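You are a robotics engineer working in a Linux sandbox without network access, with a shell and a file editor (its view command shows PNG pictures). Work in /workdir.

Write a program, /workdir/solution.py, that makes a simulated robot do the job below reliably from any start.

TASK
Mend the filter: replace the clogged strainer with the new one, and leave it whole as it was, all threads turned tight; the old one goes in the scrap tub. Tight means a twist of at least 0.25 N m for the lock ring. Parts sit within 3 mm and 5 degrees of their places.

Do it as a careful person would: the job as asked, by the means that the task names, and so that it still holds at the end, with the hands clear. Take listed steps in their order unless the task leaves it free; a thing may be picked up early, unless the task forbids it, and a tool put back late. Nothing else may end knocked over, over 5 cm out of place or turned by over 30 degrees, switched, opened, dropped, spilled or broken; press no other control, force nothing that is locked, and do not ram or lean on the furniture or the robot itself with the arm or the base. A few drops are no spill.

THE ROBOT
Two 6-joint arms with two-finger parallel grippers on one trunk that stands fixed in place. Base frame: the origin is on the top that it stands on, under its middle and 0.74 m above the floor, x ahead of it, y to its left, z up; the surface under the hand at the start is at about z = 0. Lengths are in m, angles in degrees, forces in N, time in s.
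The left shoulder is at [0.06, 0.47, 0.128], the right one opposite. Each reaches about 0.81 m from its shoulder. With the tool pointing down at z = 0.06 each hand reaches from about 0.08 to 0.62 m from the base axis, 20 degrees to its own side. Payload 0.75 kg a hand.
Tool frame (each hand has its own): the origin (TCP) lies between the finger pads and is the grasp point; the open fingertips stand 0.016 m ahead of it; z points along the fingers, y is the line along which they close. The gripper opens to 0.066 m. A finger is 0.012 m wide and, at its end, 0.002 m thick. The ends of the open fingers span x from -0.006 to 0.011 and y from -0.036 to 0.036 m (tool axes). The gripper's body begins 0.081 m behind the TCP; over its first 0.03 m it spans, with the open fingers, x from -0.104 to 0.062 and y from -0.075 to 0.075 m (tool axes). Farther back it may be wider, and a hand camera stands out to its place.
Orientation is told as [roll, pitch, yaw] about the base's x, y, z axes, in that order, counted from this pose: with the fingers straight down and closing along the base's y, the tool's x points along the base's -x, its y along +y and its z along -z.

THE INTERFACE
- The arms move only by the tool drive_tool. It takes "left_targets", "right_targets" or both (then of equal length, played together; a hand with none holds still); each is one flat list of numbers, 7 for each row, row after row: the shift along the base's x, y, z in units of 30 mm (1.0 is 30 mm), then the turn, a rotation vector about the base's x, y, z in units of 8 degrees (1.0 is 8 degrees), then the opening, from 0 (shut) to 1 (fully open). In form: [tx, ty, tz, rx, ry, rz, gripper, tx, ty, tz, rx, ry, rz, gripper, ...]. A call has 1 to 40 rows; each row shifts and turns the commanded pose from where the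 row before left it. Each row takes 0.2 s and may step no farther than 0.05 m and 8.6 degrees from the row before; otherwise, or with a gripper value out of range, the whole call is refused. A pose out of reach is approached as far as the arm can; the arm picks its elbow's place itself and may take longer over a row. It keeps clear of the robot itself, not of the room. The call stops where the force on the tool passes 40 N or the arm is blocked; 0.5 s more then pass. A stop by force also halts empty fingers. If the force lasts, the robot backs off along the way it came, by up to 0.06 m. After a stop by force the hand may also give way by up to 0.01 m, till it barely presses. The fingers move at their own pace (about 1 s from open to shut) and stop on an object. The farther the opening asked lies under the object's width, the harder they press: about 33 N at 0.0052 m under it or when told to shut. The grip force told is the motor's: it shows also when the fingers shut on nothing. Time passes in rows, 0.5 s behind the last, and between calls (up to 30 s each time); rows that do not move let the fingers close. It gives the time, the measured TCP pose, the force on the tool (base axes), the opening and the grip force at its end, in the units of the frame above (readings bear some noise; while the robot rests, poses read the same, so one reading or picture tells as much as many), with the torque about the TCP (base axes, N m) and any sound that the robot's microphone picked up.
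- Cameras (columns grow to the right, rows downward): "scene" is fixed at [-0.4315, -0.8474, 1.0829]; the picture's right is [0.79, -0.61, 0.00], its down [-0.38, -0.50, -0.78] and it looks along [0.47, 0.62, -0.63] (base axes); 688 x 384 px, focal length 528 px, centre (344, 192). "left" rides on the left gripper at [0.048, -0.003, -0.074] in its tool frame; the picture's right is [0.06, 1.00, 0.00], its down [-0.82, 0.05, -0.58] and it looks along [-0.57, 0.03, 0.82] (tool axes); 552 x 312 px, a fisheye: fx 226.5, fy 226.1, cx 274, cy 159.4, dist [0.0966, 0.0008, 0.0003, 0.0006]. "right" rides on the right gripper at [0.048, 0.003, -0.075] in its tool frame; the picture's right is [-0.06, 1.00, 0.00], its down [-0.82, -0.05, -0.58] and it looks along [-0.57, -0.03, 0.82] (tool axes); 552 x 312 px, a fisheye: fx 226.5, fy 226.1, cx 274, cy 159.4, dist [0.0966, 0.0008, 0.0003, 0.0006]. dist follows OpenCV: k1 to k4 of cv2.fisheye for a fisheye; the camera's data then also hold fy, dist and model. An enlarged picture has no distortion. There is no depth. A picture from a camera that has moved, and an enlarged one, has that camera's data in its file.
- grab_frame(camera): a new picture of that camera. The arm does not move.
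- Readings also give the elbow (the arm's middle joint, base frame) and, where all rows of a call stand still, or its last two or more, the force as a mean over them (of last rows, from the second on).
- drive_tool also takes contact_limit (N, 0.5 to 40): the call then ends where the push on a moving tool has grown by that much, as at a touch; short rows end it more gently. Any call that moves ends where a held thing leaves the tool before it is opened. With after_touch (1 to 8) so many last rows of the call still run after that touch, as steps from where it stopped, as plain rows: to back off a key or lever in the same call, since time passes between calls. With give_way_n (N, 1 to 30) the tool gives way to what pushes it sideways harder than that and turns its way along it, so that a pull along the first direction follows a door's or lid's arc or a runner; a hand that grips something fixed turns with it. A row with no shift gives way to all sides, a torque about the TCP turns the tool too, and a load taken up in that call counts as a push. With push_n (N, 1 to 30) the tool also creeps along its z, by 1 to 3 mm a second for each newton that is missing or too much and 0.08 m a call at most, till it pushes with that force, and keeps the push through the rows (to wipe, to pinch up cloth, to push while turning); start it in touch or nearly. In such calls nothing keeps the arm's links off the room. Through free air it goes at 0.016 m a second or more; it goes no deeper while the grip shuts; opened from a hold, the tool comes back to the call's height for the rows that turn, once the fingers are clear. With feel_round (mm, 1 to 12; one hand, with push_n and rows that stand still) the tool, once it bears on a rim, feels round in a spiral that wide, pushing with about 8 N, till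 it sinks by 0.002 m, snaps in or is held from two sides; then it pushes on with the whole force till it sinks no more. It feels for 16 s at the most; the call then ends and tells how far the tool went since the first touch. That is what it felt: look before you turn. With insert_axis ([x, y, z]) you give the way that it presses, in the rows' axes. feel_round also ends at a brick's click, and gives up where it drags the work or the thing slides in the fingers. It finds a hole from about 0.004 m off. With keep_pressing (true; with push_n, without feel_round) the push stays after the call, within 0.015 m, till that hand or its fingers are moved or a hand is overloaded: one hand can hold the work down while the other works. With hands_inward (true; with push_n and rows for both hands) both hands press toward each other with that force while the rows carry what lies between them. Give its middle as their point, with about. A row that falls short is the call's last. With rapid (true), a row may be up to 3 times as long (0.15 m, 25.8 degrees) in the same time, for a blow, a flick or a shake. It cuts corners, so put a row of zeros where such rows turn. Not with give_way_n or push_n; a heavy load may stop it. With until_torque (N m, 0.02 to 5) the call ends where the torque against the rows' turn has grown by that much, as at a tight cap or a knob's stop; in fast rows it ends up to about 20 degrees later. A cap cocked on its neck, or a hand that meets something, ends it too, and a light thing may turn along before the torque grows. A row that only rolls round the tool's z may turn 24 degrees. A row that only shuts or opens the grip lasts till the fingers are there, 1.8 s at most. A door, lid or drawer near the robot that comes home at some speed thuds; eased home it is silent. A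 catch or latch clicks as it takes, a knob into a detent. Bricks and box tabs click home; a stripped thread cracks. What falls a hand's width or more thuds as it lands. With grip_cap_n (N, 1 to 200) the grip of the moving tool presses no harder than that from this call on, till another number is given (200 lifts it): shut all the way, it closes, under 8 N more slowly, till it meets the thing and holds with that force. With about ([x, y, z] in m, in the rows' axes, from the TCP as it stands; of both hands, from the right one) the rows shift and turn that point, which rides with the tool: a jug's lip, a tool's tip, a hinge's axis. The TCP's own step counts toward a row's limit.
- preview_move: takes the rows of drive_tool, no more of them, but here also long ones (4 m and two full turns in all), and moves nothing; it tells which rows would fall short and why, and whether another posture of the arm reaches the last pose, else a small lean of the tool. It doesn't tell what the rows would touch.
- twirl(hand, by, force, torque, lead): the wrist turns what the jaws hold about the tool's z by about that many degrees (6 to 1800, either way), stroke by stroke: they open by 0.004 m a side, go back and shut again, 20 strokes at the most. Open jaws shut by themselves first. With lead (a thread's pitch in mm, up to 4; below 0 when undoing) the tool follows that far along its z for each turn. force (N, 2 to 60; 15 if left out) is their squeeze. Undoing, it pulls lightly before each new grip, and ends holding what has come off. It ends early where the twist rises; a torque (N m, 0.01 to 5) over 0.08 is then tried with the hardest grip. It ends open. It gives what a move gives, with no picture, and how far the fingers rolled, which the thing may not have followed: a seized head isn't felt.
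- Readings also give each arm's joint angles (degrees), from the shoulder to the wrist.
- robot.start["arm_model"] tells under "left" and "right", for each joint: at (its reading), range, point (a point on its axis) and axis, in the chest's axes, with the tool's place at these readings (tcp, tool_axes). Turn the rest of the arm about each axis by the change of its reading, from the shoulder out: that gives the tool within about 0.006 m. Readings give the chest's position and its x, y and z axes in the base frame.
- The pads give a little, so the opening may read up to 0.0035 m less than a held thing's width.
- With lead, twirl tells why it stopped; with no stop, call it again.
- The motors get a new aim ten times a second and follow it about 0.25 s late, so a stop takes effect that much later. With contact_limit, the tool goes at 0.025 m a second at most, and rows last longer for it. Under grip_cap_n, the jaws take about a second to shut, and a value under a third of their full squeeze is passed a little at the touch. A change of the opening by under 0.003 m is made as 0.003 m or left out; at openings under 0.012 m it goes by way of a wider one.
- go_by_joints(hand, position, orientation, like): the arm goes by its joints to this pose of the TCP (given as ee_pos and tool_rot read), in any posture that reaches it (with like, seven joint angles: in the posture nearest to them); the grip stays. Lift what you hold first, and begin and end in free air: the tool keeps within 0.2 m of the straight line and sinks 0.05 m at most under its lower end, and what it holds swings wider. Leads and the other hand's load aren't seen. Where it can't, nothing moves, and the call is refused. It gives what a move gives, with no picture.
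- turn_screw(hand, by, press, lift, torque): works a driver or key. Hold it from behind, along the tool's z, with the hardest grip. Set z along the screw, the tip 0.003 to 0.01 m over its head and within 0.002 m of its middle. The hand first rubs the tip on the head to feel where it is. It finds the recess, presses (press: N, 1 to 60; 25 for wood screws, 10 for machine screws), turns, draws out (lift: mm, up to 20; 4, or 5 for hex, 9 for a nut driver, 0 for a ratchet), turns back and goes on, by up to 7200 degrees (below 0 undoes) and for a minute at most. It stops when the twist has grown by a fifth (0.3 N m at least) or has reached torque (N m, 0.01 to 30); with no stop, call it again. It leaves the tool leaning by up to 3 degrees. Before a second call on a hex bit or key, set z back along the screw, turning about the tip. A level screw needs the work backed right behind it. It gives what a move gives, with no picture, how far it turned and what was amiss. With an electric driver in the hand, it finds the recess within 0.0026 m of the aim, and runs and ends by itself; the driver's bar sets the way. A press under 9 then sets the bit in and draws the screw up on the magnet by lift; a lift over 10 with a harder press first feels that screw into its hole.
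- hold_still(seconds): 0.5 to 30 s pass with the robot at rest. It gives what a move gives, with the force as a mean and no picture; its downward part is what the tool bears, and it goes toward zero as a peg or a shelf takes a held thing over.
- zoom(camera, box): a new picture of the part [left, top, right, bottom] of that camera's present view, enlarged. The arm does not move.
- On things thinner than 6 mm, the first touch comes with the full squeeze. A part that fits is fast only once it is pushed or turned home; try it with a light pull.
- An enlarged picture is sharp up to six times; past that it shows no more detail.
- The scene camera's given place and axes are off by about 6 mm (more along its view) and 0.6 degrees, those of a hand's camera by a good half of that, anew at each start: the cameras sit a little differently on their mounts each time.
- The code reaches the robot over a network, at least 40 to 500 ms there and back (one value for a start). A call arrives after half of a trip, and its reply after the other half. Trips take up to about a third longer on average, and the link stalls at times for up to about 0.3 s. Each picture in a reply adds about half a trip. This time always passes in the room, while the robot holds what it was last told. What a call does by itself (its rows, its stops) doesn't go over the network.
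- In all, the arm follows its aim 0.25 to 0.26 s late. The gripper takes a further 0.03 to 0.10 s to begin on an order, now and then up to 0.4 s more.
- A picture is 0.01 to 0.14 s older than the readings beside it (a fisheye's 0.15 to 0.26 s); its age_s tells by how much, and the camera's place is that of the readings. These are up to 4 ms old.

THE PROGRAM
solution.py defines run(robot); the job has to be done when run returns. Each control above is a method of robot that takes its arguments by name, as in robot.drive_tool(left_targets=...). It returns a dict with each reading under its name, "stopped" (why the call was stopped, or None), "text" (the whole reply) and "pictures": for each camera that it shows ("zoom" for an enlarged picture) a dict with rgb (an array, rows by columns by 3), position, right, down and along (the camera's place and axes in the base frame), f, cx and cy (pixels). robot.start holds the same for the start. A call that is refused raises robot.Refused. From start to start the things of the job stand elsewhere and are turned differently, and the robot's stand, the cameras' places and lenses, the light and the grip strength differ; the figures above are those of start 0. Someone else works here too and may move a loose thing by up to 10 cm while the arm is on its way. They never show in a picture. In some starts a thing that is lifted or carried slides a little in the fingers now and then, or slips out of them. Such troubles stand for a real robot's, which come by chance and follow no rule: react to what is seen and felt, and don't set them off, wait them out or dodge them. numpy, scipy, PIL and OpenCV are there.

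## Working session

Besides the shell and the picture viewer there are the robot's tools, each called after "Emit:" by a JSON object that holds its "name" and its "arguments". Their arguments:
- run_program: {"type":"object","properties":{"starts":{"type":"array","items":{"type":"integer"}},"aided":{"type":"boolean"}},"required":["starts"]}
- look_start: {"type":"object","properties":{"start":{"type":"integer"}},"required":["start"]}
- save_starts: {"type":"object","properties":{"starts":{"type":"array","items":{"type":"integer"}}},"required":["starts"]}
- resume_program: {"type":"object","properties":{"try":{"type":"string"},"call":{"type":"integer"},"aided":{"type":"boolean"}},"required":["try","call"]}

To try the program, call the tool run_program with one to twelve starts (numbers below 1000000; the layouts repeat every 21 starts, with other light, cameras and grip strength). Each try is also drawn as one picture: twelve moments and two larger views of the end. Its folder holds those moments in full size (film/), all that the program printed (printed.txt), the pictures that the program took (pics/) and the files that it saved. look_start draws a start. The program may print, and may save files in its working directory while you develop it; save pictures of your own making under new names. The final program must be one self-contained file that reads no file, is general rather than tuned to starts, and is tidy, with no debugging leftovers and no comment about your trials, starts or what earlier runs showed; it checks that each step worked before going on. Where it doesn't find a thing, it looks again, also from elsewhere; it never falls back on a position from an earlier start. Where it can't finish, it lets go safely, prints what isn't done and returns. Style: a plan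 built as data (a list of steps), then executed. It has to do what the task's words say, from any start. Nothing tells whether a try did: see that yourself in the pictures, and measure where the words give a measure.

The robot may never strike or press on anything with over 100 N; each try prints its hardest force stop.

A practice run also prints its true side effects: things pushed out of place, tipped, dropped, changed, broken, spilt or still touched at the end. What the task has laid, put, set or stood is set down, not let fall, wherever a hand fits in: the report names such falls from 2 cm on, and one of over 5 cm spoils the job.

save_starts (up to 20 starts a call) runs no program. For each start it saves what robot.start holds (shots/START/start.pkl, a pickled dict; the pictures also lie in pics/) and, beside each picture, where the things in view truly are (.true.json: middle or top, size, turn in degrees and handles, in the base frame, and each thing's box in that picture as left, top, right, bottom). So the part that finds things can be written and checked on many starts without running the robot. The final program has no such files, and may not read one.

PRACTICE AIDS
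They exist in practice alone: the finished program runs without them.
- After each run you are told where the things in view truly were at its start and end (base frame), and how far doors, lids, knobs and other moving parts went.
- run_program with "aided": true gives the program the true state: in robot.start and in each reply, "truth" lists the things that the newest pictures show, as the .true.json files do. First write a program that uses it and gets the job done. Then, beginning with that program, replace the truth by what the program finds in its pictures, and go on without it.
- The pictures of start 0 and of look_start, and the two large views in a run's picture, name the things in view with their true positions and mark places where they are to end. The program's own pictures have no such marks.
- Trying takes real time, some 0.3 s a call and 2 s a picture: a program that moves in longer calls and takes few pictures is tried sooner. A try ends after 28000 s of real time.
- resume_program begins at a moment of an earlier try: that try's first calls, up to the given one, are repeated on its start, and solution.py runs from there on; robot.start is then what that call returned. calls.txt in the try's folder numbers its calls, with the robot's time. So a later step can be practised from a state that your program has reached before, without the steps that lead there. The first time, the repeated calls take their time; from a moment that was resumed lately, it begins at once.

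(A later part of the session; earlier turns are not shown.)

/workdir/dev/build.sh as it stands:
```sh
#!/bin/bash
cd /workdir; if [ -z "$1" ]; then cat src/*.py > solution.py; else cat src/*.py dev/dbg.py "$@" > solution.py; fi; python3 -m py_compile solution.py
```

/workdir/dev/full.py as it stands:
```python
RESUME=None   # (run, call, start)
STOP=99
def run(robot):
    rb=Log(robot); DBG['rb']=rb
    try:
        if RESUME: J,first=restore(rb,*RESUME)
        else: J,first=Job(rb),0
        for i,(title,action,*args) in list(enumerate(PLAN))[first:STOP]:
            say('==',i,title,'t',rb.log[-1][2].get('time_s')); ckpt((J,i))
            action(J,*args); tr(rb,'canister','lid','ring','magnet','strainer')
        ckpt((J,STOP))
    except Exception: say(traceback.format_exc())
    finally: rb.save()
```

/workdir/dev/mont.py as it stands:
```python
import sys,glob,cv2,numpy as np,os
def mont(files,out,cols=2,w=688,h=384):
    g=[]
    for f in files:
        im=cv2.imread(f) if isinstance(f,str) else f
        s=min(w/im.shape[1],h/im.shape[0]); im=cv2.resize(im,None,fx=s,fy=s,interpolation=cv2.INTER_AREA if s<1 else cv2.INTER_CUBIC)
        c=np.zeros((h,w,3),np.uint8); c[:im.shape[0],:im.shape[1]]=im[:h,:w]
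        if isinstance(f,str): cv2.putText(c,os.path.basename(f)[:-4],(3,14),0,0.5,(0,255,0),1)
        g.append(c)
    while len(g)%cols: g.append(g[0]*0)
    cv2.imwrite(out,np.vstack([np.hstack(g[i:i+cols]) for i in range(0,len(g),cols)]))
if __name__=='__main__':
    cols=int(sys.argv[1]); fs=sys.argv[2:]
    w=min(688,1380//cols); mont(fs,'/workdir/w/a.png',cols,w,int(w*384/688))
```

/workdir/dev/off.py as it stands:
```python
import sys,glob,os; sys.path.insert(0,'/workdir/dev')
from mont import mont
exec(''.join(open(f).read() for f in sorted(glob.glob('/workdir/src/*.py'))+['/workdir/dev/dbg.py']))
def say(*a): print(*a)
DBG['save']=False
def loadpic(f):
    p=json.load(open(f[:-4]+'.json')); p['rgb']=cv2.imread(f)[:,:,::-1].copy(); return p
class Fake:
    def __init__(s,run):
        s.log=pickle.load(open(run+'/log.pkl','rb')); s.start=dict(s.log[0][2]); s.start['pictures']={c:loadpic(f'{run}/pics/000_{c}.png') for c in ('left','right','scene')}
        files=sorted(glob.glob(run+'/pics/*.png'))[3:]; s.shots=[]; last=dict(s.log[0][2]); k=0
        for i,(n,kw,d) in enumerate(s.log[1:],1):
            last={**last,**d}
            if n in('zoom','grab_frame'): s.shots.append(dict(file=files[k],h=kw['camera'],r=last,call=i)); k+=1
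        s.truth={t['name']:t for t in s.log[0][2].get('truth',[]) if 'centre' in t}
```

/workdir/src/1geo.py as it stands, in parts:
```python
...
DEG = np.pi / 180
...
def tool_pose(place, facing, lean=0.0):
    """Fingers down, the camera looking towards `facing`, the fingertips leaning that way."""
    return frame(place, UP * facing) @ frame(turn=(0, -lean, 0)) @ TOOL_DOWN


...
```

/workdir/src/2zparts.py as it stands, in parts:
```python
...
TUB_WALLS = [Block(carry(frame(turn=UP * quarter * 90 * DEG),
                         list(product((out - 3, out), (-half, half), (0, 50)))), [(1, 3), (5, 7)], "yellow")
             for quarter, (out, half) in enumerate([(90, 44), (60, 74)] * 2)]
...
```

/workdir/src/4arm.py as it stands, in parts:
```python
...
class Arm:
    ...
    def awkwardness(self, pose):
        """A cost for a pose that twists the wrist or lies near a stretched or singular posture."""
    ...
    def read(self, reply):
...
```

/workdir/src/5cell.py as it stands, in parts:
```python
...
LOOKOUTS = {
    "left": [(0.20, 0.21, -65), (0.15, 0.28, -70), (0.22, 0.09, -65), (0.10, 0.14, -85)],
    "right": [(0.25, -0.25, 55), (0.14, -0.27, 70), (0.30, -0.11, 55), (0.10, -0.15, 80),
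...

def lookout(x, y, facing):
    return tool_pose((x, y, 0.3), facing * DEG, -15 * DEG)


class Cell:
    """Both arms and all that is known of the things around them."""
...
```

```bash
cd /workdir; sed -i 's/\[(1, 3), (5, 7)\], "yellow"/[(5, 7)], "yellow"/' src/2zparts.py; python3 - <<'E'
import sys; sys.path.insert(0,'/workdir/dev')
from off import *
F=Fake('/workdir/runs/018_start1'); C=Cell(F)
for s,ps in (('left',[(0.20, 0.21, -65), (0.15, 0.28, -70), (0.22, 0.09, -65), (0.10, 0.14, -85),(0.10,0.17,-85),(0.24,0.12,-50),(0.32,0.2,-45),(0.2,0.3,0)]),('right',[(0.25, -0.25, 55), (0.14, -0.27, 70), (0.30, -0.11, 55), (0.10, -0.15, 80),(0.10,-0.17,85),(0.27,-0.14,55),(0.42, -0.25, 35),(0.37,-0.28,35), (0.32, -0.40, 15)])):
    for p in ps:
        print(s,p,[(z,l,round(float(C.arms[s].awkwardness(tool_pose((p[0],p[1],z),p[2]*DEG,l*DEG))),1)) for z in (.3,.28) for l in (-15,-5,5)])
E
```

```text
left (0.2, 0.21, -65) [(0.3, -15, 0.0), (0.3, -5, 0.0), (0.3, 5, 0.0), (0.28, -15, 0.0), (0.28, -5, 0.0), (0.28, 5, 0.0)]
left (0.15, 0.28, -70) [(0.3, -15, 0.0), (0.3, -5, 0.0), (0.3, 5, 0.0), (0.28, -15, 0.0), (0.28, -5, 0.0), (0.28, 5, 0.0)]
left (0.22, 0.09, -65) [(0.3, -15, inf), (0.3, -5, 0.1), (0.3, 5, 0.0), (0.28, -15, inf), (0.28, -5, 0.0), (0.28, 5, 0.0)]
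left (0.1, 0.14, -85) [(0.3, -15, inf), (0.3, -5, 0.0), (0.3, 5, 0.0), (0.28, -15, 0.0), (0.28, -5, 0.0), (0.28, 5, 0.0)]
left (0.1, 0.17, -85) [(0.3, -15, 0.0), (0.3, -5, 0.0), (0.3, 5, 0.0), (0.28, -15, 0.0), (0.28, -5, 0.0), (0.28, 5, 0.0)]
left (0.24, 0.12, -50) [(0.3, -15, inf), (0.3, -5, 0.0), (0.3, 5, 0.0), (0.28, -15, inf), (0.28, -5, 0.0), (0.28, 5, 0.0)]
left (0.32, 0.2, -45) [(0.3, -15, inf), (0.3, -5, 0.0), (0.3, 5, 0.0), (0.28, -15, inf), (0.28, -5, 0.0), (0.28, 5, 0.0)]
left (0.2, 0.3, 0) [(0.3, -15, 0.3), (0.3, -5, 0.3), (0.3, 5, 0.4), (0.28, -15, 0.3), (0.28, -5, 0.3), (0.28, 5, 0.4)]
right (0.25, -0.25, 55) [(0.3, -15, 0.0), (0.3, -5, 0.0), (0.3, 5, 0.0), (0.28, -15, 0.0), (0.28, -5, 0.0), (0.28, 5, 0.0)]
right (0.14, -0.27, 70) [(0.3, -15, 0.0), (0.3, -5, 0.0), (0.3, 5, 0.0), (0.28, -15, 0.0), (0.28, -5, 0.0), (0.28, 5, 0.0)]
right (0.3, -0.11, 55) [(0.3, -15, inf), (0.3, -5, inf), (0.3, 5, 0.0), (0.28, -15, inf), (0.28, -5, 0.1), (0.28, 5, 0.0)]
right (0.1, -0.15, 80) [(0.3, -15, inf), (0.3, -5, 0.0), (0.3, 5, 0.0), (0.28, -15, 0.0), (0.28, -5, 0.0), (0.28, 5, 0.0)]
right (0.1, -0.17, 85) [(0.3, -15, 0.0), (0.3, -5, 0.0), (0.3, 5, 0.0), (0.28, -15, 0.0), (0.28, -5, 0.0), (0.28, 5, 0.0)]
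right (0.27, -0.14, 55) [(0.3, -15, inf), (0.3, -5, 0.0), (0.3, 5, 0.0), (0.28, -15, inf), (0.28, -5, 0.0), (0.28, 5, 0.0)]
right (0.42, -0.25, 35) [(0.3, -15, inf), (0.3, -5, 0.3), (0.3, 5, 0.0), (0.28, -15, inf), (0.28, -5, 0.0), (0.28, 5, 0.0)]
right (0.37, -0.28, 35) [(0.3, -15, inf), (0.3, -5, 0.0), (0.3, 5, 0.0), (0.28, -15, 0.0), (0.28, -5, 0.0), (0.28, 5, 0.0)]
right (0.32, -0.4, 15) [(0.3, -15, 0.0), (0.3, -5, 0.0), (0.3, 5, 0.0), (0.28, -15, 0.0), (0.28, -5, 0.0), (0.28, 5, 0.0)]
```

```bash
cd /workdir; python3 - <<'E'
s=open('src/5cell.py').read()
old=s[s.index('    "left": [(0.20'):s.index("}\nROOM")]
new='''    "left": [(0.20, 0.21, -65, -15), (0.15, 0.28, -70, -15), (0.22, 0.09, -65, 0),
             (0.10, 0.17, -85, -15), (0.32, 0.20, -45, 0), (0.20, 0.30, 0, -15)],
    "right": [(0.25, -0.25, 55, -15), (0.14, -0.27, 70, -15), (0.27, -0.14, 55, 0),
              (0.10, -0.17, 85, -15), (0.37, -0.28, 35, 0), (0.32, -0.40, 15, -15)],
'''
s=s.replace(old,new).replace('''def lookout(x, y, facing):
    return tool_pose((x, y, 0.3), facing * DEG, -15 * DEG)''','''def lookout(x, y, facing, lean):
    return tool_pose((x, y, 0.3), facing * DEG, lean * DEG)''')
open('src/5cell.py','w').write(s)
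E
dev/build.sh dev/full.py
```

```text
(no output)
```

Emit:
{"name": "run_program", "arguments": {"starts": [0,5,12], "aided": true}}

```text
start 0: the program ran to its end; ended at 521 s after 307 calls; force stops 0; side effects: none; picture: runs/020_start0/film.png
truly, at the start (base frame, m): filter canister middle [0.129, 0.023, 0.058], turned -78.0 degrees; strainer middle [0.145, -0.233, 0.069], turned -163.0 degrees; filter lid middle [0.129, 0.023, 0.136], turned -78.0 degrees; lock ring middle [0.129, 0.023, 0.112], turned -78.0 degrees; red magnet middle [0.129, 0.023, 0.111], turned -78.0 degrees; scrap tub top [0.116, 0.257, 0.004], turned -95.0 degrees; leaflet middle [0.365, 0.337, 0.133], turned -90.0 degrees; plug middle [0.542, -0.71, 0.134], turned -90.0 degrees; scrap tub middle [0.116, 0.257, 0.025], turned -95.0 degrees; service board middle [0.165, -0.25, 0.027], turned -98.0 degrees
truly, at the end (base frame, m): filter canister middle [0.134, 0.022, 0.058], turned -77.0 degrees; strainer middle [0.145, -0.234, 0.069], turned -163.0 degrees; magnet sheath middle [0.232, -0.2, 0.064], turned -105.0 degrees; filter lid middle [0.217, -0.318, 0.094], turned -116.0 degrees; lock ring middle [0.217, -0.318, 0.071], turned 175.0 degrees; red magnet middle [0.217, -0.318, 0.07], turned -116.0 degrees; clogged strainer middle [0.118, 0.263, 0.023], turned 175.0 degrees; scrap tub top [0.116, 0.257, 0.004], turned -95.0 degrees; scrap tub middle [0.116, 0.257, 0.025], turned -95.0 degrees; leaflet middle [0.365, 0.337, 0.133], turned -90.0 degrees; service board middle [0.165, -0.25, 0.027], turned -98.0 degrees

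start 5: the program ran to its end; ended at 289 s after 130 calls; force stops 0; side effects: mf lid is still touched; mf lid does not stay where it was left; picture: runs/020_start5/film.png
truly, at the start (base frame, m): filter canister middle [0.281, 0.09, 0.058], turned -99.0 degrees; strainer middle [0.261, -0.259, 0.069], turned -50.0 degrees; filter lid middle [0.281, 0.09, 0.136], turned -99.0 degrees; lock ring middle [0.281, 0.09, 0.112], turned -99.0 degrees; red magnet middle [0.281, 0.09, 0.111], turned -99.0 degrees; scrap tub top [0.27, 0.314, 0.004], turned -81.0 degrees; leaflet middle [0.516, 0.407, 0.133], turned -75.0 degrees; scrap tub middle [0.27, 0.314, 0.025], turned -81.0 degrees; service board middle [0.292, -0.228, 0.027], turned -81.0 degrees
truly, at the end (base frame, m): filter canister middle [0.288, 0.073, 0.13], turned -99.0 degrees; strainer middle [0.261, -0.259, 0.069], turned -50.0 degrees; filter lid middle [0.289, 0.078, 0.216], turned -93.0 degrees; lock ring middle [0.289, 0.077, 0.193], turned -147.0 degrees; red magnet middle [0.289, 0.077, 0.192], turned -93.0 degrees; scrap tub top [0.27, 0.314, 0.004], turned -81.0 degrees; scrap tub middle [0.27, 0.314, 0.025], turned -81.0 degrees; leaflet middle [0.516, 0.407, 0.133], turned -75.0 degrees; service board middle [0.292, -0.228, 0.027], turned -81.0 degrees

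start 12: the program ran to its end; ended at 199 s after 91 calls; force stops 0; side effects: mf pot is still touched; picture: runs/020_start12/film.png
truly, at the start (base frame, m): filter canister middle [0.186, 0.079, 0.058], turned -86.0 degrees; strainer middle [0.032, -0.245, 0.019], turned -93.0 degrees; filter lid middle [0.186, 0.079, 0.136], turned -86.0 degrees; lock ring middle [0.186, 0.079, 0.112], turned -86.0 degrees; red magnet middle [0.186, 0.079, 0.111], turned -86.0 degrees; scrap tub top [0.163, 0.283, 0.004], turned -85.0 degrees; leaflet middle [0.425, 0.358, 0.133], turned -96.0 degrees; scrap tub middle [0.163, 0.283, 0.025], turned -85.0 degrees; service board middle [0.217, -0.235, 0.027], turned -92.0 degrees; plug middle [0.592, -0.66, 0.134], turned -90.0 degrees
truly, at the end (base frame, m): filter canister middle [0.185, 0.079, 0.059], turned -86.0 degrees; strainer middle [0.032, -0.245, 0.019], turned -93.0 degrees; filter lid middle [0.186, 0.081, 0.136], turned -96.0 degrees; lock ring middle [0.186, 0.08, 0.12], turned 17.0 degrees; red magnet middle [0.185, 0.08, 0.112], turned -96.0 degrees; scrap tub top [0.163, 0.283, 0.004], turned -85.0 degrees; scrap tub middle [0.163, 0.283, 0.025], turned -85.0 degrees; service board middle [0.217, -0.235, 0.027], turned -92.0 degrees; leaflet middle [0.425, 0.358, 0.133], turned -96.0 degrees
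```

```bash
cd /workdir; grep -v "trial\|CKPT" runs/020_start0/out.txt | cut -c1-200 | head -150
```

```text
== 0 find the board and the new strainer t 0.0
  fit1 c2 R finger 1.00  [0. 0. 0.] [-0.  0.] 0.1s
  fit2 c4 R board 1.00  [-1.7  0.6 -0.6] [1.5 2. ] 0.1s
  fit7 c4 R board 0.91  [-0.   0.1 -0.3] [0.4 0.1] 0.1s
  fit8 c6 R new strainer 0.95  [ -5.2 -18.1  -6.6] [0.1 0.2] 0.3s
   truth filter canister [129  23  58] y-78 t0 | strainer [ 145 -233   69] y-163 t0 | filter lid [129  23 136] y-78 t0 | lock ring [129  23 112] y-78 t0 | red magnet [129  23 111] y-78 t0
== 1 find the filter and the tub t None
  fit9 c8 L finger 0.83  [-0.  0.  0.] [-0.  0.] 0.4s
  fit10 c14 L canister 0.77  [-22.5  -2.4   5.7] [-2.2  1.8] 0.6s
  fit11 c16 L tub 0.99  [-3.3 -0.5  0.1] [ 0.  -0.1] 0.2s
   truth filter canister [129  23  58] y-78 t0 | strainer [ 145 -233   69] y-163 t0 | filter lid [129  23 136] y-78 t0 | lock ring [129  23 112] y-78 t0 | red magnet [129  23 111] y-78 t0
== 2 undo the lock ring t None
  fit12 c20 R canister 0.60  [-2.  -1.8 -0.7] [ 0.6 -0.4] 2.0s
  fit13 c22 R canister 0.62  [ 0.1  0.2 -0. ] [0. 0.] 1.7s
  fit14 c24 R canister 0.66  [-0.3  0.2 -0.7] [0.1 0.1] 0.5s
  fit15 c29 R canister 0.60  [ 0.   0.1 -0.2] [0.  0.1] 1.5s
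  fit16 c36 L canister 0.68  [-4.5  1.  -2.7] [-0.5 -0.2] 0.8s
  fit17 c38 L canister 0.72  [-0.2 -0.3  0. ] [-0. -0.] 0.7s
  fit18 c40 L canister 0.71  [0.1 0.4 0.1] [-0.1 -0. ] 0.7s
  fit19 c45 L canister 0.69  [ 0.  -0.   0.1] [-0.   0.1] 0.6s
  fit20 c48 L canister 0.72  [-0.1  0.3 -0. ] [-0.  0.] 0.6s
[51] gripped left p [137.6  23.7 123.8] miss [ 0.2 -0.4 -0.1] [-0.  -0.1  0.2] F [ 0.9 -0.2 -0.4] T [ 0.16 -0.15 -0.02] o 58.7
[52] turned, ring 101.9 left p [137.3  24.2 124.5] miss [-0.3  0.4 -0. ] [-0.3  0.2 -0.3] F [-0.3 -3.1  1.9] T [ 0.11 -0.25 -0.09] o 58.7
  fit21 c55 L canister 0.74  [-0.   0.  -0.1] [-0.2  0. ] 0.7s
[57] gripped left p [138.2  23.6 124.1] miss [ 0.5 -0.  -0.2] [-0.1 -0.1  0. ] F [0.2 2.6 0.8] T [0.17 0.04 0.06] o 58.7
[58] turned, ring 102.3 left p [137.7  24.1 124.5] miss [-0.4  0.5 -0.3] [ 0.2  0.  -0.5] F [-0.4 -3.7  0.3] T [ 0.23  0.06 -0.1 ] o 58.7
  fit22 c61 L canister 0.70  [-0.6  0.  -0.1] [-0.1 -0. ] 0.6s
[63] gripped left p [138.3  23.2 125. ] miss [ 0.1 -0.1  0.2] [ 0.   0.1 -0.4] F [-0.9  3.  -0.4] T [ 0.07 -0.07  0.07] o 58.3
[64] turned, ring 102.8 left p [138.7  23.3 126. ] miss [0.4 0.1 0.3] [ 0.2  0.1 -0.8] F [-0.7 -2.9 -0.6] T [ 0.02 -0.2  -0.1 ] o 58.3
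  fit23 c67 L canister 0.68  [-0.4  0.5 -0.1] [-0.3  0.2] 0.6s
[69] gripped left p [138.2  23.3 125.2] miss [-0.9  0.4 -0.1] [ 0.2  0.1 -0.5] F [-0.2  4.3 -0.2] T [-0.06  0.01 -0.05] o 57.9
[70] turned, ring 103.4 left p [138.6  23.  125.8] miss [ 0.4 -0.3 -0.1] [-0.1  0.1 -0.1] F [ 0.1 -5.9  0.2] T [ 0.19 -0.09 -0.08] o 57.9
  fit24 c73 L canister 0.69  [-0.   0.4 -0.2] [-0.1 -0.1] 0.6s
[76] gripped left p [138.   23.5 124.5] miss [-1.1  0.4 -1.5] [ 0.3  0.3 -0.4] F [-0.7  1.7  0.5] T [-0.1  -0.04  0.06] o 58.1
[77] turned, ring 104.0 left p [138.6  22.4 125.3] miss [ 0.6 -1.1  0.1] [-0.1 -0.1 -0.1] F [-0.6  2.3 -3.1] T [-0.12 -0.25 -0.07] o 58.1
  fit25 c80 L canister 0.67  [-0.3  0.2  0.1] [-0.1  0. ] 0.6s
[82] gripped left p [139.9  22.9 126.9] miss [ 0.5 -0.1  0.3] [ 0.  -0.1 -0.1] F [-0.4  5.  -0.2] T [-0.1  -0.04  0.07] o 58.7
[83] turned, ring 104.6 left p [139.5  23.9 127.8] miss [-0.3  1.1  0.1] [ 0.2  0.1 -0.2] F [ 1.9 -2.5  0.4] T [ 0.2  -0.07 -0.08] o 58.7
  fit26 c86 L canister 0.70  [-0.2  0.2 -0.3] [-0.2  0.1] 0.6s
[88] gripped left p [139.8  22.5 126.9] miss [-0.1 -0.1 -0.3] [ 0.3  0.  -0.1] F [-0.6  5.5 -0.2] T [-0.19  0.01 -0.03] o 58.7
[89] turned, ring 105.2 left p [139.5  22.8 127.6] miss [-0.2  0.3 -0.1] [0.2 0.1 0. ] F [ 0.3 -2.9 -0.2] T [ 0.13 -0.03 -0.1 ] o 58.7
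  fit27 c92 L canister 0.66  [ 0.3  0.1 -0. ] [-0.2  0.1] 0.7s
[93] gripped left p [140.9  22.3 128. ] miss [0.8 0.1 0.2] [-0.4 -0.3  0. ] F [ 0.3 -3.9  0. ] T [ 0.13 -0.06  0.06] o 58.5
[94] turned, ring 105.8 left p [140.2  23.7 128.9] miss [-0.6  1.4  0.2] [ 0.2  0.3 -0.3] F [-0.4 -1.9 -0.5] T [ 0.11 -0.08 -0.07] o 58.5
  fit28 c97 L canister 0.67  [ 0.1  0.5 -0. ] [-0.1  0.1] 0.6s
[100] gripped left p [140.5  22.3 129.4] miss [ 0.2 -0.   0.8] [-0.1 -0.1 -0.3] F [ 0.2 -5.4 -0. ] T [ 0.02  0.05 -0.09] o 58.1
[101] turned, ring 106.6 left p [140.2  23.4 130. ] miss [-0.3  1.2 -0.2] [-0.1  0.  -0.1] F [ 0.1 -4.4 -1.3] T [ 0.07 -0.29 -0.1 ] o 58.1
  fit29 c104 L canister 0.64  [0.  0.2 0.1] [ 0.  -0.1] 1.8s
[107] gripped left p [140.9  22.7 128.8] miss [ 0.8  0.1 -0.3] [-0.2 -0.2 -0.2] F [ 1.6 -4.   0. ] T [0.05 0.01 0.02] o 57.9
[108] turned, ring 107.1 left p [139.9  23.7 129.5] miss [-1.  1. -0.] [ 0.3 -0.2 -0.6] F [0.  1.2 0.7] T [ 0.21 -0.16 -0.06] o 57.9
  fit30 c111 L canister 0.62  [-0.4 -0.   0.2] [ 0.1 -0.1] 1.7s
[114] gripped left p [140.6  22.5 130.2] miss [ 0.5 -0.2  0.6] [ 0.  -0.1 -0.2] F [0.2 4.1 0.1] T [-0.22 -0.01  0.06] o 58.5
[115] turned, ring 107.6 left p [140.   23.5 130.6] miss [-0.6  1.1 -0.3] [ 0.6 -0.3 -0.4] F [-0.4  5.9  0.5] T [-0.17 -0.26 -0.1 ] o 58.5
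  fit31 c118 L canister 0.63  [-0.5 -0.1  0.2] [ 0.  -0.1] 1.9s
[121] gripped left p [140.2  22.4 133.4] miss [-0.1 -0.2  2.8] [ 0.1 -0.1 -0.2] F [ 0.3  1.2 -0.4] T [ 0.08  0.   -0.05] o 58.7
[122] turned, ring 108.6 left p [139.5  23.4 134. ] miss [-0.7  1.  -0.1] [ 0.2 -0.2 -0.2] F [ 0.2  0.9 -1. ] T [ 0.28  0.07 -0.07] o 58.7
  fit32 c125 L canister 0.59  [-1.8  0.1  0. ] [-0.1 -0.1] 1.7s
[128] gripped left p [141.5  22.2 134.3] miss [ 0.2 -0.   3. ] [-0.2 -0.1 -0.3] F [0.1 4.4 0.2] T [-0.06  0.06  0.02] o 58.3
[129] turned, ring 109.3 left p [141.8  22.2 134.6] miss [ 0.2 -0.  -0.5] [ 0.2 -0.1 -0.4] F [ 0.7 -0.4 -0.2] T [ 0.12 -0.04 -0.07] o 58.3
  fit33 c132 L canister 0.60  [-0.7  0.3  0. ] [-0.1 -0.1] 1.7s
[135] gripped left p [140.5  22.2 130.1] miss [-1.1 -0.1 -1.9] [ 0.2 -0.  -0.6] F [-0.7  0.4  2.7] T [-0.07  0.01  0.02] o 57.9
[136] turned, ring 109.9 left p [141.2  21.3 130.9] miss [ 0.7 -0.9  0.1] [0.3 0.  0.1] F [-2.3  4.2 -0.8] T [-0.06  0.06 -0.05] o 57.9
  fit34 c139 L canister 0.67  [-0.1  0.2  0.1] [ 0. -0.] 0.6s
[142] gripped left p [140.6  22.  133.3] miss [-1.  -0.5  0.3] [ 0.2 -0.1 -0.2] F [-0.1  4.2  0.3] T [ 0.02  0.01 -0.06] o 58.1
[143] turned, ring 111.0 left p [140.1  21.4 135.2] miss [-0.5 -0.6  1.2] [ 0.2 -0.4 -0.3] F [-0.4  5.5 -1.6] T [-0.01 -0.02 -0.09] o 58.1
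  fit35 c146 L canister 0.64  [ 0.1 -0.1 -0. ] [-0.1 -0. ] 1.8s
[149] gripped left p [142.4  22.1 131.9] miss [ 1.  -0.3 -0.8] [ 0.  -0.  -0.1] F [-0.2 -1.8  4.2] T [-0.05  0.04 -0.01] o 58.5
[150] turned, ring 110.8 left p [142.2  23.  132.6] miss [-0.2  1.  -0. ] [ 0.5  0.1 -0. ] F [-1.2  6.  -0.8] T [ 0.03  0.02 -0.04] o 58.5
   truth filter canister [133  23  58] y-78 t0 | strainer [ 145 -233   69] y-163 t0 | filter lid [133  23 136] y-78 t0 | lock ring [133  23 121] y-149 t0 | red magnet [133  23 111] y-78 t0
== 3 watch the canister's mouth t 305.9
  fit36 c159 L canister 0.51  [-1.3  0.1  0.2] [-0.1 -0.2] 1.5s
   truth filter canister [133  23  58] y-78 t0 | strainer [ 145 -233   69] y-163 t0 | filter lid [133  23 136] y-78 t0 | lock ring [133  23 121] y-149 t0 | red magnet [133  23 111] y-78 t0
== 4 park the lid with its ring and magnet t None
  fit37 c163 R canister 0.68  [-0.2 -5.4 -1.9] [ 0.4 -0. ] 0.6s
  fit38 c165 R canister 0.70  [ 0.2  0.2 -0. ] [-0.  0.] 0.6s
  fit39 c167 R canister 0.72  [ 0.2 -0.1 -0.1] [-0.   0.1] 0.6s
  fit40 c172 R canister 0.65  [-0.1  0.2 -0. ] [0.  0.1] 0.6s
  fit41 c178 R lid 0.68  [-0.8  0.2  0.3] [-0.3 -0.7] 0.3s
  fit42 c178 R canister 0.72  [ 0.8 -0.1 -0.2] [0.  0.1] 0.2s
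  fit43 c179 L canister 0.27 FAIL [0. 0. 0.] [0. 0.] 0.6s
  fit44 c179 L lid 0.69  [-0.6 -2.3  0.6] [0.2 0.1] 0.2s
  fit45 c181 R lid 0.87  [-0.6 -0.6  0.6] [-0.1  0. ] 0.2s
  fit46 c181 R board 0.93  [-1.1  0.2  0.2] [ 0.1 -0.2] 0.1s
  fit47 c183 R lid 0.90  [ 0.1 -0.   0. ] [-0.1  0.1] 0.2s
  fit48 c183 R board 0.92  [-0.   0.1  0. ] [ 0. -0.] 0.1s
[183] rise 50 right p [ 226.8 -318.7  161. ] miss [ 0.8 -1.8 -4.8] [-0.4  0.9 -0.3] F [ 0.7  0.7 -1.6] T [-0.06  0.06 -0.02] o 42.5
  fit49 c187 R lid 0.91  [ 0.  0. -0.] [-0.  0.] 0.2s
  fit50 c187 R board 0.92  [-0.   0.1 -0. ] [ 0. -0.] 0.1s
[187] rise 50 right p [ 226.  -316.6  164.9] miss [ 0.2  0.2 -0.8] [-0.1  0.3  0.2] F [-0.4  0.8 -4. ] T [ 0.02 -0.04 -0.05] o 42.5
  fit51 c188 R lid 0.91  [-0.  0.  0.] [-0.  0.] 0.2s
  fit52 c188 R board 0.93  [ 0.1 -0.  -0. ] [ 0. -0.] 0.1s
[188] rise 50 right p [ 226.  -316.7  164.9] miss [ 0.3  0.2 -0.8] [-0.1  0.3  0.2] F [-0.4  0.8 -4. ] T [ 0.02 -0.04 -0.05] o 42.5
  fit53 c190 R lid 0.90  [ 0.  -0.1 -0. ] [-0. -0.] 0.2s
  fit54 c190 R board 0.94  [-0.3 -0.3  0.1] [0. 0.] 0.1s
[190] rise 37 right p [ 225.6 -316.7  149.8] miss [-0.4  0.1 -2.9] [-0.4  0.5  0.4] F [ 1.4 -0.2  0.2] T [-0.03  0.05 -0.02] o 42.5
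  fit55 c193 R lid 0.91  [ 0.2  0.  -0.1] [0.  0.4] 0.2s
  fit56 c193 R board 0.94  [-0.1 -0.   0. ] [0. 0.] 0.1s
[193] rise 22 right p [ 226.  -317.   136.3] miss [-0.  -0.3 -1.4] [-0.3  0.4 -0.2] F [0.1 0.9 0.4] T [-0.03 -0.02 -0.03] o 42.5
  fit57 c196 R lid 0.94  [ 0.1 -0.1  0.1] [0.  0.1] 0.2s
  fit58 c196 R board 0.97  [ 0.1 -0.1  0.1] [0. 0.] 0.1s
[196] rise 2 right p [ 224.9 -316.9  117.5] miss [-1.1 -0.1 -0.3] [ 0.2  0.1 -0. ] F [0.2 0.6 0.7] T [-0.04  0.    0.03] o 42.5
  fit59 c200 R board 0.95  [ 0.2 -0.2  0. ] [-0.  0.] 0.3s
   truth filter canister [133  23  58] y-78 t0 | strainer [ 145 -233   69] y-163 t0 | filter lid [ 217 -318   94] y-116 t0 | lock ring [ 217 -318   71] y175 t0 | red magnet [ 217 -318   70] y-116 t0 |
== 5 park the sheath t None
  fit60 c203 R canister 0.63  [-0.2 -0.1 -0.3] [-0.2 -0.1] 1.0s
  fit61 c205 R canister 0.66  [ 0.1  0.2 -0.2] [-0.  0.] 0.4s
  fit62 c207 R canister 0.66  [-0.4  0.1  0.1] [-0. -0.] 0.3s
  fit63 c209 R canister 0.64  [0.1 0.2 0.2] [-0. -0.] 1.0s
   # 210 drive_tool stopped in row 1 (right hand): the held thing left the tool; the commanded pose is now the measured one ['stopped in row 1 (right hand): the held thing left the tool; the commanded
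  fit64 c213 R sheath 0.53  [-1.   0.4 -0.2] [-0.2 -0.1] 0.6s
  fit65 c213 R canister 0.51  [ 0.  -0.3 -0.1] [0. 0.] 0.3s
  fit66 c214 L canister 0.39 FAIL [0. 0. 0.] [0. 0.] 0.5s
  fit67 c214 L sheath 0.35 FAIL [0. 0. 0.] [0. 0.] 0.4s
  fit68 c216 R sheath 0.75  [-2.1 -0.   1.9] [-0.1 -1.1] 0.1s
  fit69 c216 R board 0.71  [-0.1 -0.7 -0.1] [0.  0.1] 0.2s
  fit70 c218 R sheath 0.70  [-0.4  0.   0.4] [-0.  -0.2] 0.1s
  fit71 c218 R board 0.72  [ 0.1 -0.3 -0.1] [0. 0.] 0.2s
[218] rise 50 right p [ 243.5 -202.2  173.4] miss [ 1.  -1.2 -0.7] [ 0.1 -0.2 -0.2] F [1.  0.1 2.1] T [-0.05  0.07  0.  ] o 22.9
  fit72 c220 R sheath 0.71  [-0.2 -0.   0.2] [-0.  -0.1] 0.1s
  fit73 c220 R board 0.70  [ 0.   0.2 -0. ] [-0.  0.] 0.2s
[220] rise 50 right p [ 242.7 -200.7  173.4] miss [ 0.3  0.3 -0.8] [-0.1 -0.1 -0.2] F [-0.5 -2.9 -1.8] T [ 0.05 -0.02  0.05] o 22.9
  fit74 c224 R sheath 0.72  [-0.1  0.1  0.1] [-0.1 -0. ] 0.1s
  fit75 c224 R board 0.76  [ 0.   0.1 -0. ] [-0.  0.] 0.2s
[224] rise 50 right p [ 241.5 -201.7  172.6] miss [-0.8 -0.8 -1.6] [-0.1  0.2  0. ] F [1.1 2.3 1. ] T [ 0.   -0.05 -0.01] o 22.9
  fit76 c229 R sheath 0.61  [-0.5 -0.2  0.2] [ 0.1 -0.3] 0.3s
  fit77 c229 R board 0.72  [-0.   0.2  0. ] [-0.  0.] 0.2s
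[229] rise 37 right p [ 241.3 -201.1  159.2] miss [-1.  -0.4 -1.9] [-0.2 -0.   0.3] F [ 0.   0.  -0.7] T [ 0.09 -0.07  0.02] o 22.7
  fit78 c232 R sheath 0.58  [-0.3  0.   0.2] [ 0.  -0.2] 0.3s
  fit79 c232 R board 0.66  [ 0.1 -0.1 -0.1] [-0.  0.] 0.2s
[232] rise 22 right p [ 242.8 -198.7  148.1] miss [0.4 2.1 1.9] [ 0.4 -0.5  0.2] F [ 0.8 -0.1  1.7] T [0.   0.03 0.04] o 22.7
  fit80 c235 R sheath 0.54  [-0.1 -0.   0.1] [ 0.  -0.1] 0.3s
  fit81 c235 R board 0.69  [-0.1 -0.1  0. ] [-0.  0.] 0.2s
[235] rise 2 right p [ 242.8 -199.8  126.1] miss [ 0.2  0.8 -0.1] [-0.1 -0.  -0.3] F [-0.8  1.1  2. ] T [-0.02  0.01  0.01] o 22.7
  fit82 c238 R board 0.70  [ 0.3  0.1 -0.2] [-0.  0.] 0.3s
   truth filter canister [133  23  58] y-78 t0 | strainer [ 145 -234   69] y-163 t0 | filter lid [ 217 -318   94] y-116 t0 | lock ring [ 217 -318   71] y175 t0 | red magnet [ 217 -318   70] y-116 t0 |
== 6 lay the clogged strainer in the tub t None
  fit83 c241 L canister 0.55  [-0.6 -0.8 -0.2] [ 0.1 -0. ] 0.7s
  fit84 c243 L canister 0.60  [0.1 0.1 0.2] [0. 0.] 0.6s
  fit85 c245 L canister 0.57  [-0.   0.2 -0.1] [0. 0.] 0.6s
  fit86 c250 L canister 0.52  [ 0.1 -0.1 -0.6] [-0.  0.] 0.6s
  fit87 c258 L old strainer 0.88  [-0.5  0.3 -0.5] [-0.   1.2] 0.1s
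  fit88 c258 L tub 0.82  [-0.4  0.2  0.2] [-0. -0.] 0.1s
  fit89 c260 L old strainer 0.87  [-0.   0.   0.1] [ 0.  -0.1] 0.1s
  fit90 c260 L tub 0.94  [-0.3  0.3  0.2] [ 0. -0.] 0.1s
[260] rise 55 left p [123.1 209.4  88.6] miss [ 1.1  0.7 -0.6] [ 0.  -0.2 -0.1] F [ 1.6 -2.6 -0.7] T [ 0.05 -0.06 -0.02] o 36.1
  fit91 c264 L old strainer 0.89  [-0.1  0.  -0.2] [0.  0.1] 0.1s
  fit92 c264 L tub 0.92  [-0.1 -0.4  0.1] [ 0. -0.] 0.1s
[264] rise 55 left p [121.6 207.9  90.2] miss [-0.1 -0.9  0.9] [ 0.6 -0.  -0.2] F [ 0.2  0.1 -2.2] T [-0.08  0.05 -0.03] o 36.1
  fit93 c268 L old strainer 0.90  [-0.1 -0.  -0.1] [0.  0.1] 0.1s
  fit94 c268 L tub 0.94  [-0.  -0.2  0.1] [ 0. -0.] 0.1s
```

View /workdir/runs/020_start0/film.png

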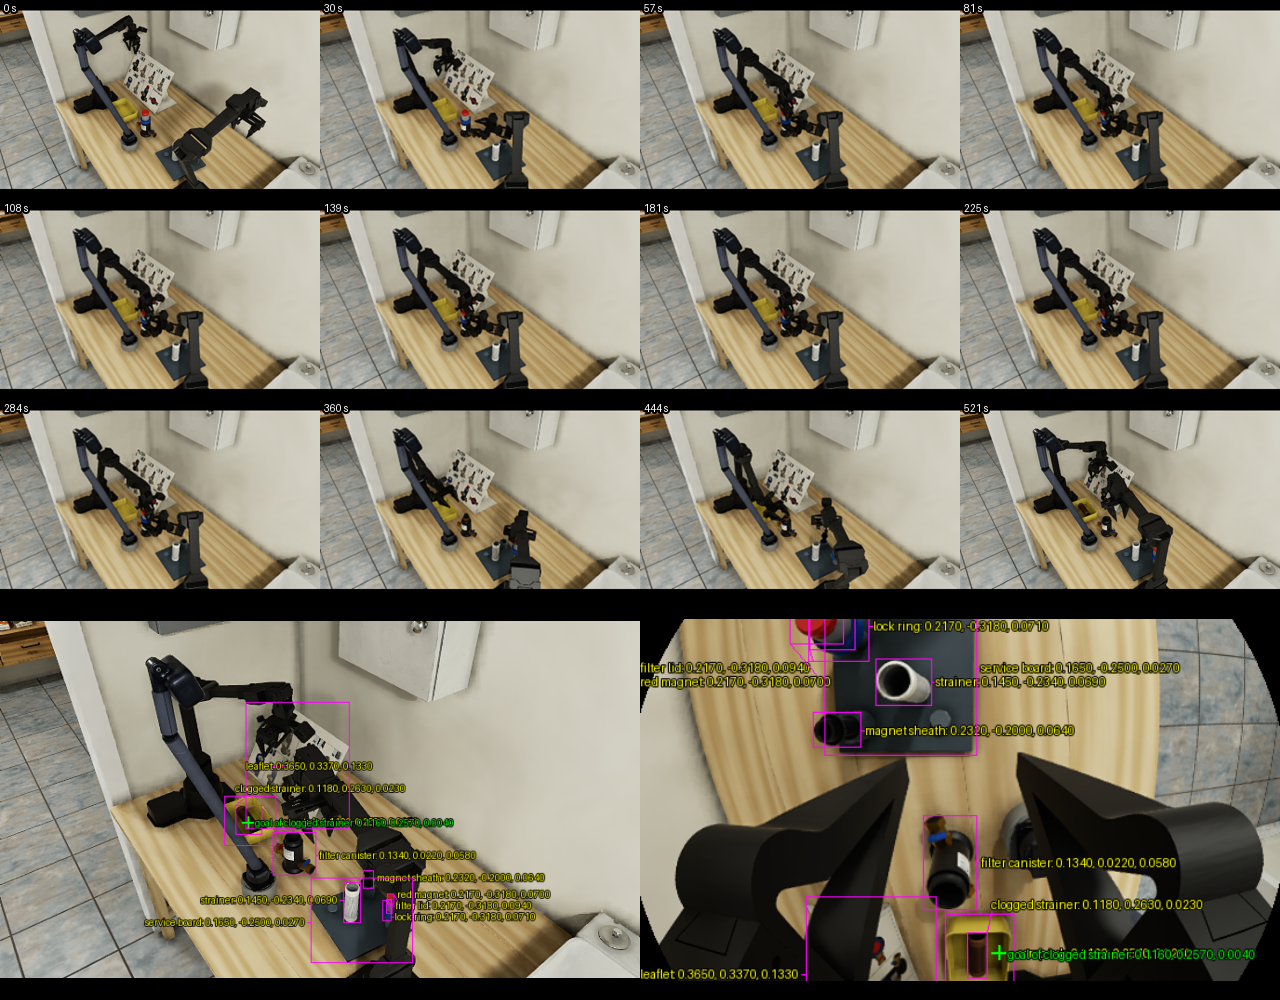

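```bash
cd /workdir; cat > dev/lg.sh <<'E'
#!/bin/bash
# lg.sh RUN START [grep-v extra]
grep -v "trial\|CKPT\|^    \|truth" /workdir/runs/$(printf %03d $1)_start$2/out.txt | cut -c1-170
E
chmod +x dev/lg.sh; dev/lg.sh 20 0 | tail -22;  dev/lg.sh 20 5 | grep -v "gripped\|fit.*L can" | tail -32; dev/lg.sh 20 12 | tail -36
```

```text
[270] rise 42 left p [120.9 209.5  74.6] miss [-0.9  0.7 -2. ] [ 0.4 -0.1 -0.5] F [ 0.2 -0.5  0. ] T [0.   0.05 0.07] o 36.1
  fit97 c273 L old strainer 0.76  [-0.1 -0.1  0.4] [ 0.  -0.1] 0.1s
  fit98 c273 L tub 0.83  [-0.1 -0.   0. ] [ 0. -0.] 0.1s
[273] rise 22 left p [121.8 208.7  56.3] miss [-0.  -0.1 -0.4] [-0.2  0.2  0.1] F [ 0.6 -0.5  0.9] T [ 0.04 -0.04 -0.06] o 36.1
  fit99 c275 L old strainer 0.34 FAIL [0. 0. 0.] [0. 0.] 0.3s
  fit100 c275 L tub 0.65  [-0.2  0.2 -0. ] [-0.  0.] 0.1s
[275] rise 2 left p [121.3 208.9  36.5] miss [-0.6  0.3 -0.3] [0.  0.2 0.1] F [ 1.  -1.3  1.3] T [0.01 0.03 0.04] o 36.1
  fit101 c278 L tub 0.44 FAIL [0. 0. 0.] [0. 0.] 0.4s
  fit102 c282 L tub 0.49 FAIL [0. 0. 0.] [0. 0.] 1.0s
  fit103 c285 L tub 0.51 FAIL [0. 0. 0.] [0. 0.] 1.1s
  fit104 c290 L tub 0.23 FAIL [0. 0. 0.] [0. 0.] 0.9s
  fit105 c295 L tub 0.47 FAIL [0. 0. 0.] [0. 0.] 1.0s
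  fit106 c296 L tub 0.54 FAIL [0. 0. 0.] [0. 0.] 1.0s
  fit107 c297 L tub 0.50 FAIL [0. 0. 0.] [0. 0.] 1.0s
  fit108 c307 R tub 0.68  [-40.6   3.2 -12.6] [ 0.1 -0.2] 1.1s
Traceback (most recent call last):
  File "solution.py", line 1467, in run
  File "solution.py", line 1287, in move
  File "solution.py", line 1278, in set_down
  File "solution.py", line 1198, in expect
<run_path>.Trouble: the tub had moved

  fit12 c15 R canister 0.72  [-0.2  7.8 -1.5] [-0.   0.2] 0.6s
  fit13 c17 R canister 0.68  [0.1 0.4 0.1] [-0.  0.] 0.5s
  fit14 c19 R canister 0.65  [0.2 0.1 0. ] [0. 0.] 1.0s
  fit15 c22 R canister 0.58  [ 0.2 -0.2 -0.1] [-0. -0.] 1.8s
[44] turned, ring 102.0 left p [281.8  92.3 125.3] miss [2.7 0.4 0.3] [-0.2 -0.2  0.2] F [ 2.3 -2.1 -4. ] T [ 0.14 -0.11 -0.05] o 58.8
[51] turned, ring 102.6 left p [281.9  92.9 127.3] miss [ 0.3  2.6 -0.5] [-0.1  0.2 -0.2] F [ 1.1 -1.8  0.6] T [ 0.22  0.02 -0.11] o 57.9
[57] turned, ring 103.3 left p [280.   92.  126.2] miss [-1.1  0.4  0. ] [-0.1 -0.2 -0.5] F [ 0.5 -0.9 -5.5] T [-0.22 -0.33 -0.07] o 57.9
[63] turned, ring 104.0 left p [280.1  93.2 127.4] miss [-0.3  1.9 -0.1] [ 0.4  0.1 -0.9] F [ 0.   3.2 -6.8] T [ 0.2   0.   -0.07] o 58.8
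[70] turned, ring 104.7 left p [279.5  92.2 128.2] miss [-0.5  0.3  0.3] [-0.1 -0.1 -0.4] F [ 0.4  2.2 -7.5] T [ 0.15  0.05 -0.09] o 58.8
[77] turned, ring 105.3 left p [281.4  91.6 128.2] miss [0.5 0.7 0.3] [ 0.1 -0.  -0.4] F [ 1.9 -0.8 -2.4] T [ 0.09  0.   -0.12] o 57.9
[83] turned, ring 106.2 left p [281.9  91.1 129.3] miss [ 1.1 -0.3 -0. ] [-0.3  0.2 -0.3] F [ 0.5 -0.9 -6.2] T [-0.05 -0.29 -0.09] o 58.8
[90] turned, ring 106.3 left p [281.9  91.8 129.9] miss [0.6 1.5 0.6] [ 0.3  0.1 -0.4] F [0.1 2.2 0.2] T [ 0.16  0.   -0.07] o 58.8
[97] turned, ring 106.3 left p [281.8  92.2 131.8] miss [-0.2  1.6  1. ] [-0.2 -0.   0. ] F [-0.4  2.8 -2.4] T [-0.02 -0.03 -0.1 ] o 58.5
[103] turned, ring 109.7 left p [283.8  89.1 138.7] miss [ 1.9 -1.4  4.7] [-0.8 -0.2  0.1] F [ 0.9  0.7 -1.7] T [ 0.04  0.05 -0.04] o 58.2
== 3 watch the canister's mouth t 248.1
== 4 park the lid with its ring and magnet t None
  fit30 c115 R canister 0.55  [-1.8  0.6 -1.1] [ 0.  -0.1] 1.6s
  fit31 c117 R canister 0.58  [ 0.2 -0.1  0. ] [0. 0.] 1.6s
  fit32 c119 R canister 0.59  [0.1 0.1 0.1] [ 0. -0.] 1.6s
  fit33 c121 R canister 0.61  [ 0.3 -0.4 -0. ] [0. 0.] 1.6s
  fit34 c128 R lid 0.54  [-1.2  0.1  0.5] [-0.2 -1.1] 0.8s
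  fit35 c128 R canister 0.04 FAIL [0. 0. 0.] [0. 0.] 0.4s
  fit37 c129 L lid 0.52  [-0.8  1.8 -1.1] [-0.4  0.3] 0.6s
   # 130 drive_tool stopped in row 6 (right hand): the arm was blocked; the commanded pose is now the measured one ['stops so far: 1', 'stopped in row 6 (right hand): the
Traceback (most recent call last):
  File "solution.py", line 1467, in run
  File "solution.py", line 1287, in move
  File "solution.py", line 1262, in set_down
  File "solution.py", line 1004, in travel
  File "solution.py", line 763, in check
<run_path>.Trouble: the right arm was stopped: stopped in row 6 (right hand): the arm was blocked; the commanded pose is now the measured one

  fit15 c24 R canister 0.52  [ 0.1  0.1 -0.3] [0.  0.1] 1.5s
  fit16 c31 L canister 0.66  [-7.9  8.8 -0.5] [-0.9 -0.3] 0.8s
  fit17 c33 L canister 0.71  [ 0.1 -0.1 -0.1] [-0.  0.] 0.7s
  fit18 c35 L canister 0.62  [0.1 0.1 0.2] [-0.   0.1] 2.0s
  fit19 c39 L canister 0.62  [-0.1  0.2 -0.1] [0. 0.] 1.7s
  fit20 c43 L canister 0.62  [ 0.4 -0.1  0.1] [0. 0.] 2.0s
[44] gripped left p [188.3  79.7 125.2] miss [ 0.8 -1.2  1. ] [-0.4 -0.3  0. ] F [ 0.4 -1.  -0.3] T [-0.08  0.19  0.14] o 58.5
[45] turned, ring 102.2 left p [187.1  82.9 126.3] miss [-1.1  3.2 -0. ] [ 0.3  0.3 -0.2] F [ 1.5 -1.6  2. ] T [ 0.3   0.34 -0.12] o 58.1
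  fit21 c48 L canister 0.60  [0.1 0.1 0. ] [-0.   0.1] 1.8s
[51] gripped left p [186.6  81.3 122.3] miss [-1.1  0.6 -2.2] [ 0.2  0.2 -0.3] F [-0.3  2.8 -0.2] T [-0.17  0.13 -0.04] o 58.5
[52] turned, ring 102.5 left p [186.8  80.6 123.6] miss [ 0.2 -0.7  0.1] [-0.2  0.1 -0.4] F [ 1.5 -4.1 -1.9] T [ 0.05 -0.21 -0.07] o 58.5
  fit22 c55 L canister 0.63  [ 0.8 -0.2  0. ] [-0.1  0.1] 1.7s
[58] gripped left p [187.3  80.2 124.9] miss [-0.2 -0.6 -0.4] [-0.2  0.1 -0. ] F [-0.4 -0.8 -0.5] T [ 0.08 -0.1   0.09] o 58.8
[59] turned, ring 103.3 left p [188.4  81.3 125.8] miss [ 1.2  1.1 -0.2] [0.2 0.2 0.3] F [-0.6  1.3  0.6] T [ 0.17  0.02 -0.07] o 58.8
  fit23 c62 L canister 0.56  [-1.   0.4  0.1] [ 0.1 -0. ] 1.7s
[65] gripped left p [188.4  79.9 124.1] miss [ 0.3 -0.6 -1.9] [-0.2  0.1  0. ] F [ 0.8 -5.3 -0.2] T [ 0.2  -0.13 -0.03] o 58.8
[66] turned, ring 104.0 left p [188.   82.1 125.2] miss [-0.4  2.2 -0.1] [ 0.2  0.  -0.5] F [ 0.1  1.2 -5.7] T [ 0.03 -0.1  -0.1 ] o 58.8
  fit24 c69 L canister 0.54  [ 0.2 -0.1 -0.1] [0.1 0.1] 1.6s
[71] gripped left p [188.4  80.3 126.7] miss [ 0.  -0.2  0.1] [-0.1  0.1 -0.2] F [ 1.1 -4.5 -0.2] T [ 0.21 -0.16 -0.05] o 58.1
[72] turned, ring 104.6 left p [187.9  81.7 127.9] miss [-0.5  1.4 -0. ] [ 0.  -0.1 -0.7] F [ 0.5 -0.9 -3.4] T [ 0.16 -0.02 -0.09] o 58.1
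  fit25 c75 L canister 0.52  [-0.1 -0.5  0. ] [0.1 0. ] 1.7s
[77] gripped left p [188.1  80.3 126.4] miss [-0.2  0.  -0.8] [-0.  -0.1 -0.2] F [ 1.2 -5.2  0.2] T [ 0.21 -0.07 -0.03] o 57.8
[78] turned, ring 105.2 left p [187.8  81.7 127.7] miss [-0.2  1.4  0.1] [ 0.   0.1 -0.4] F [ 1.5 -2.  -2.6] T [ 0.3   0.01 -0.08] o 57.8
  fit26 c81 L canister 0.46 FAIL [0. 0. 0.] [0. 0.] 1.7s
  fit27 c83 L canister 0.54 FAIL [0. 0. 0.] [0. 0.] 1.8s
  fit28 c86 L canister 0.43 FAIL [0. 0. 0.] [0. 0.] 2.4s
  fit29 c87 L canister 0.47 FAIL [0. 0. 0.] [0. 0.] 2.4s
  fit30 c88 L canister 0.03 FAIL [0. 0. 0.] [0. 0.] 2.0s
  fit31 c91 L canister 0.62  [-0.  -0.2 -0.3] [0.5 0. ] 2.0s
Traceback (most recent call last):
  File "solution.py", line 1467, in run
  File "solution.py", line 1348, in undo_ring
  File "solution.py", line 1332, in stroke
  File "solution.py", line 1198, in expect
<run_path>.Trouble: the canister had moved
```

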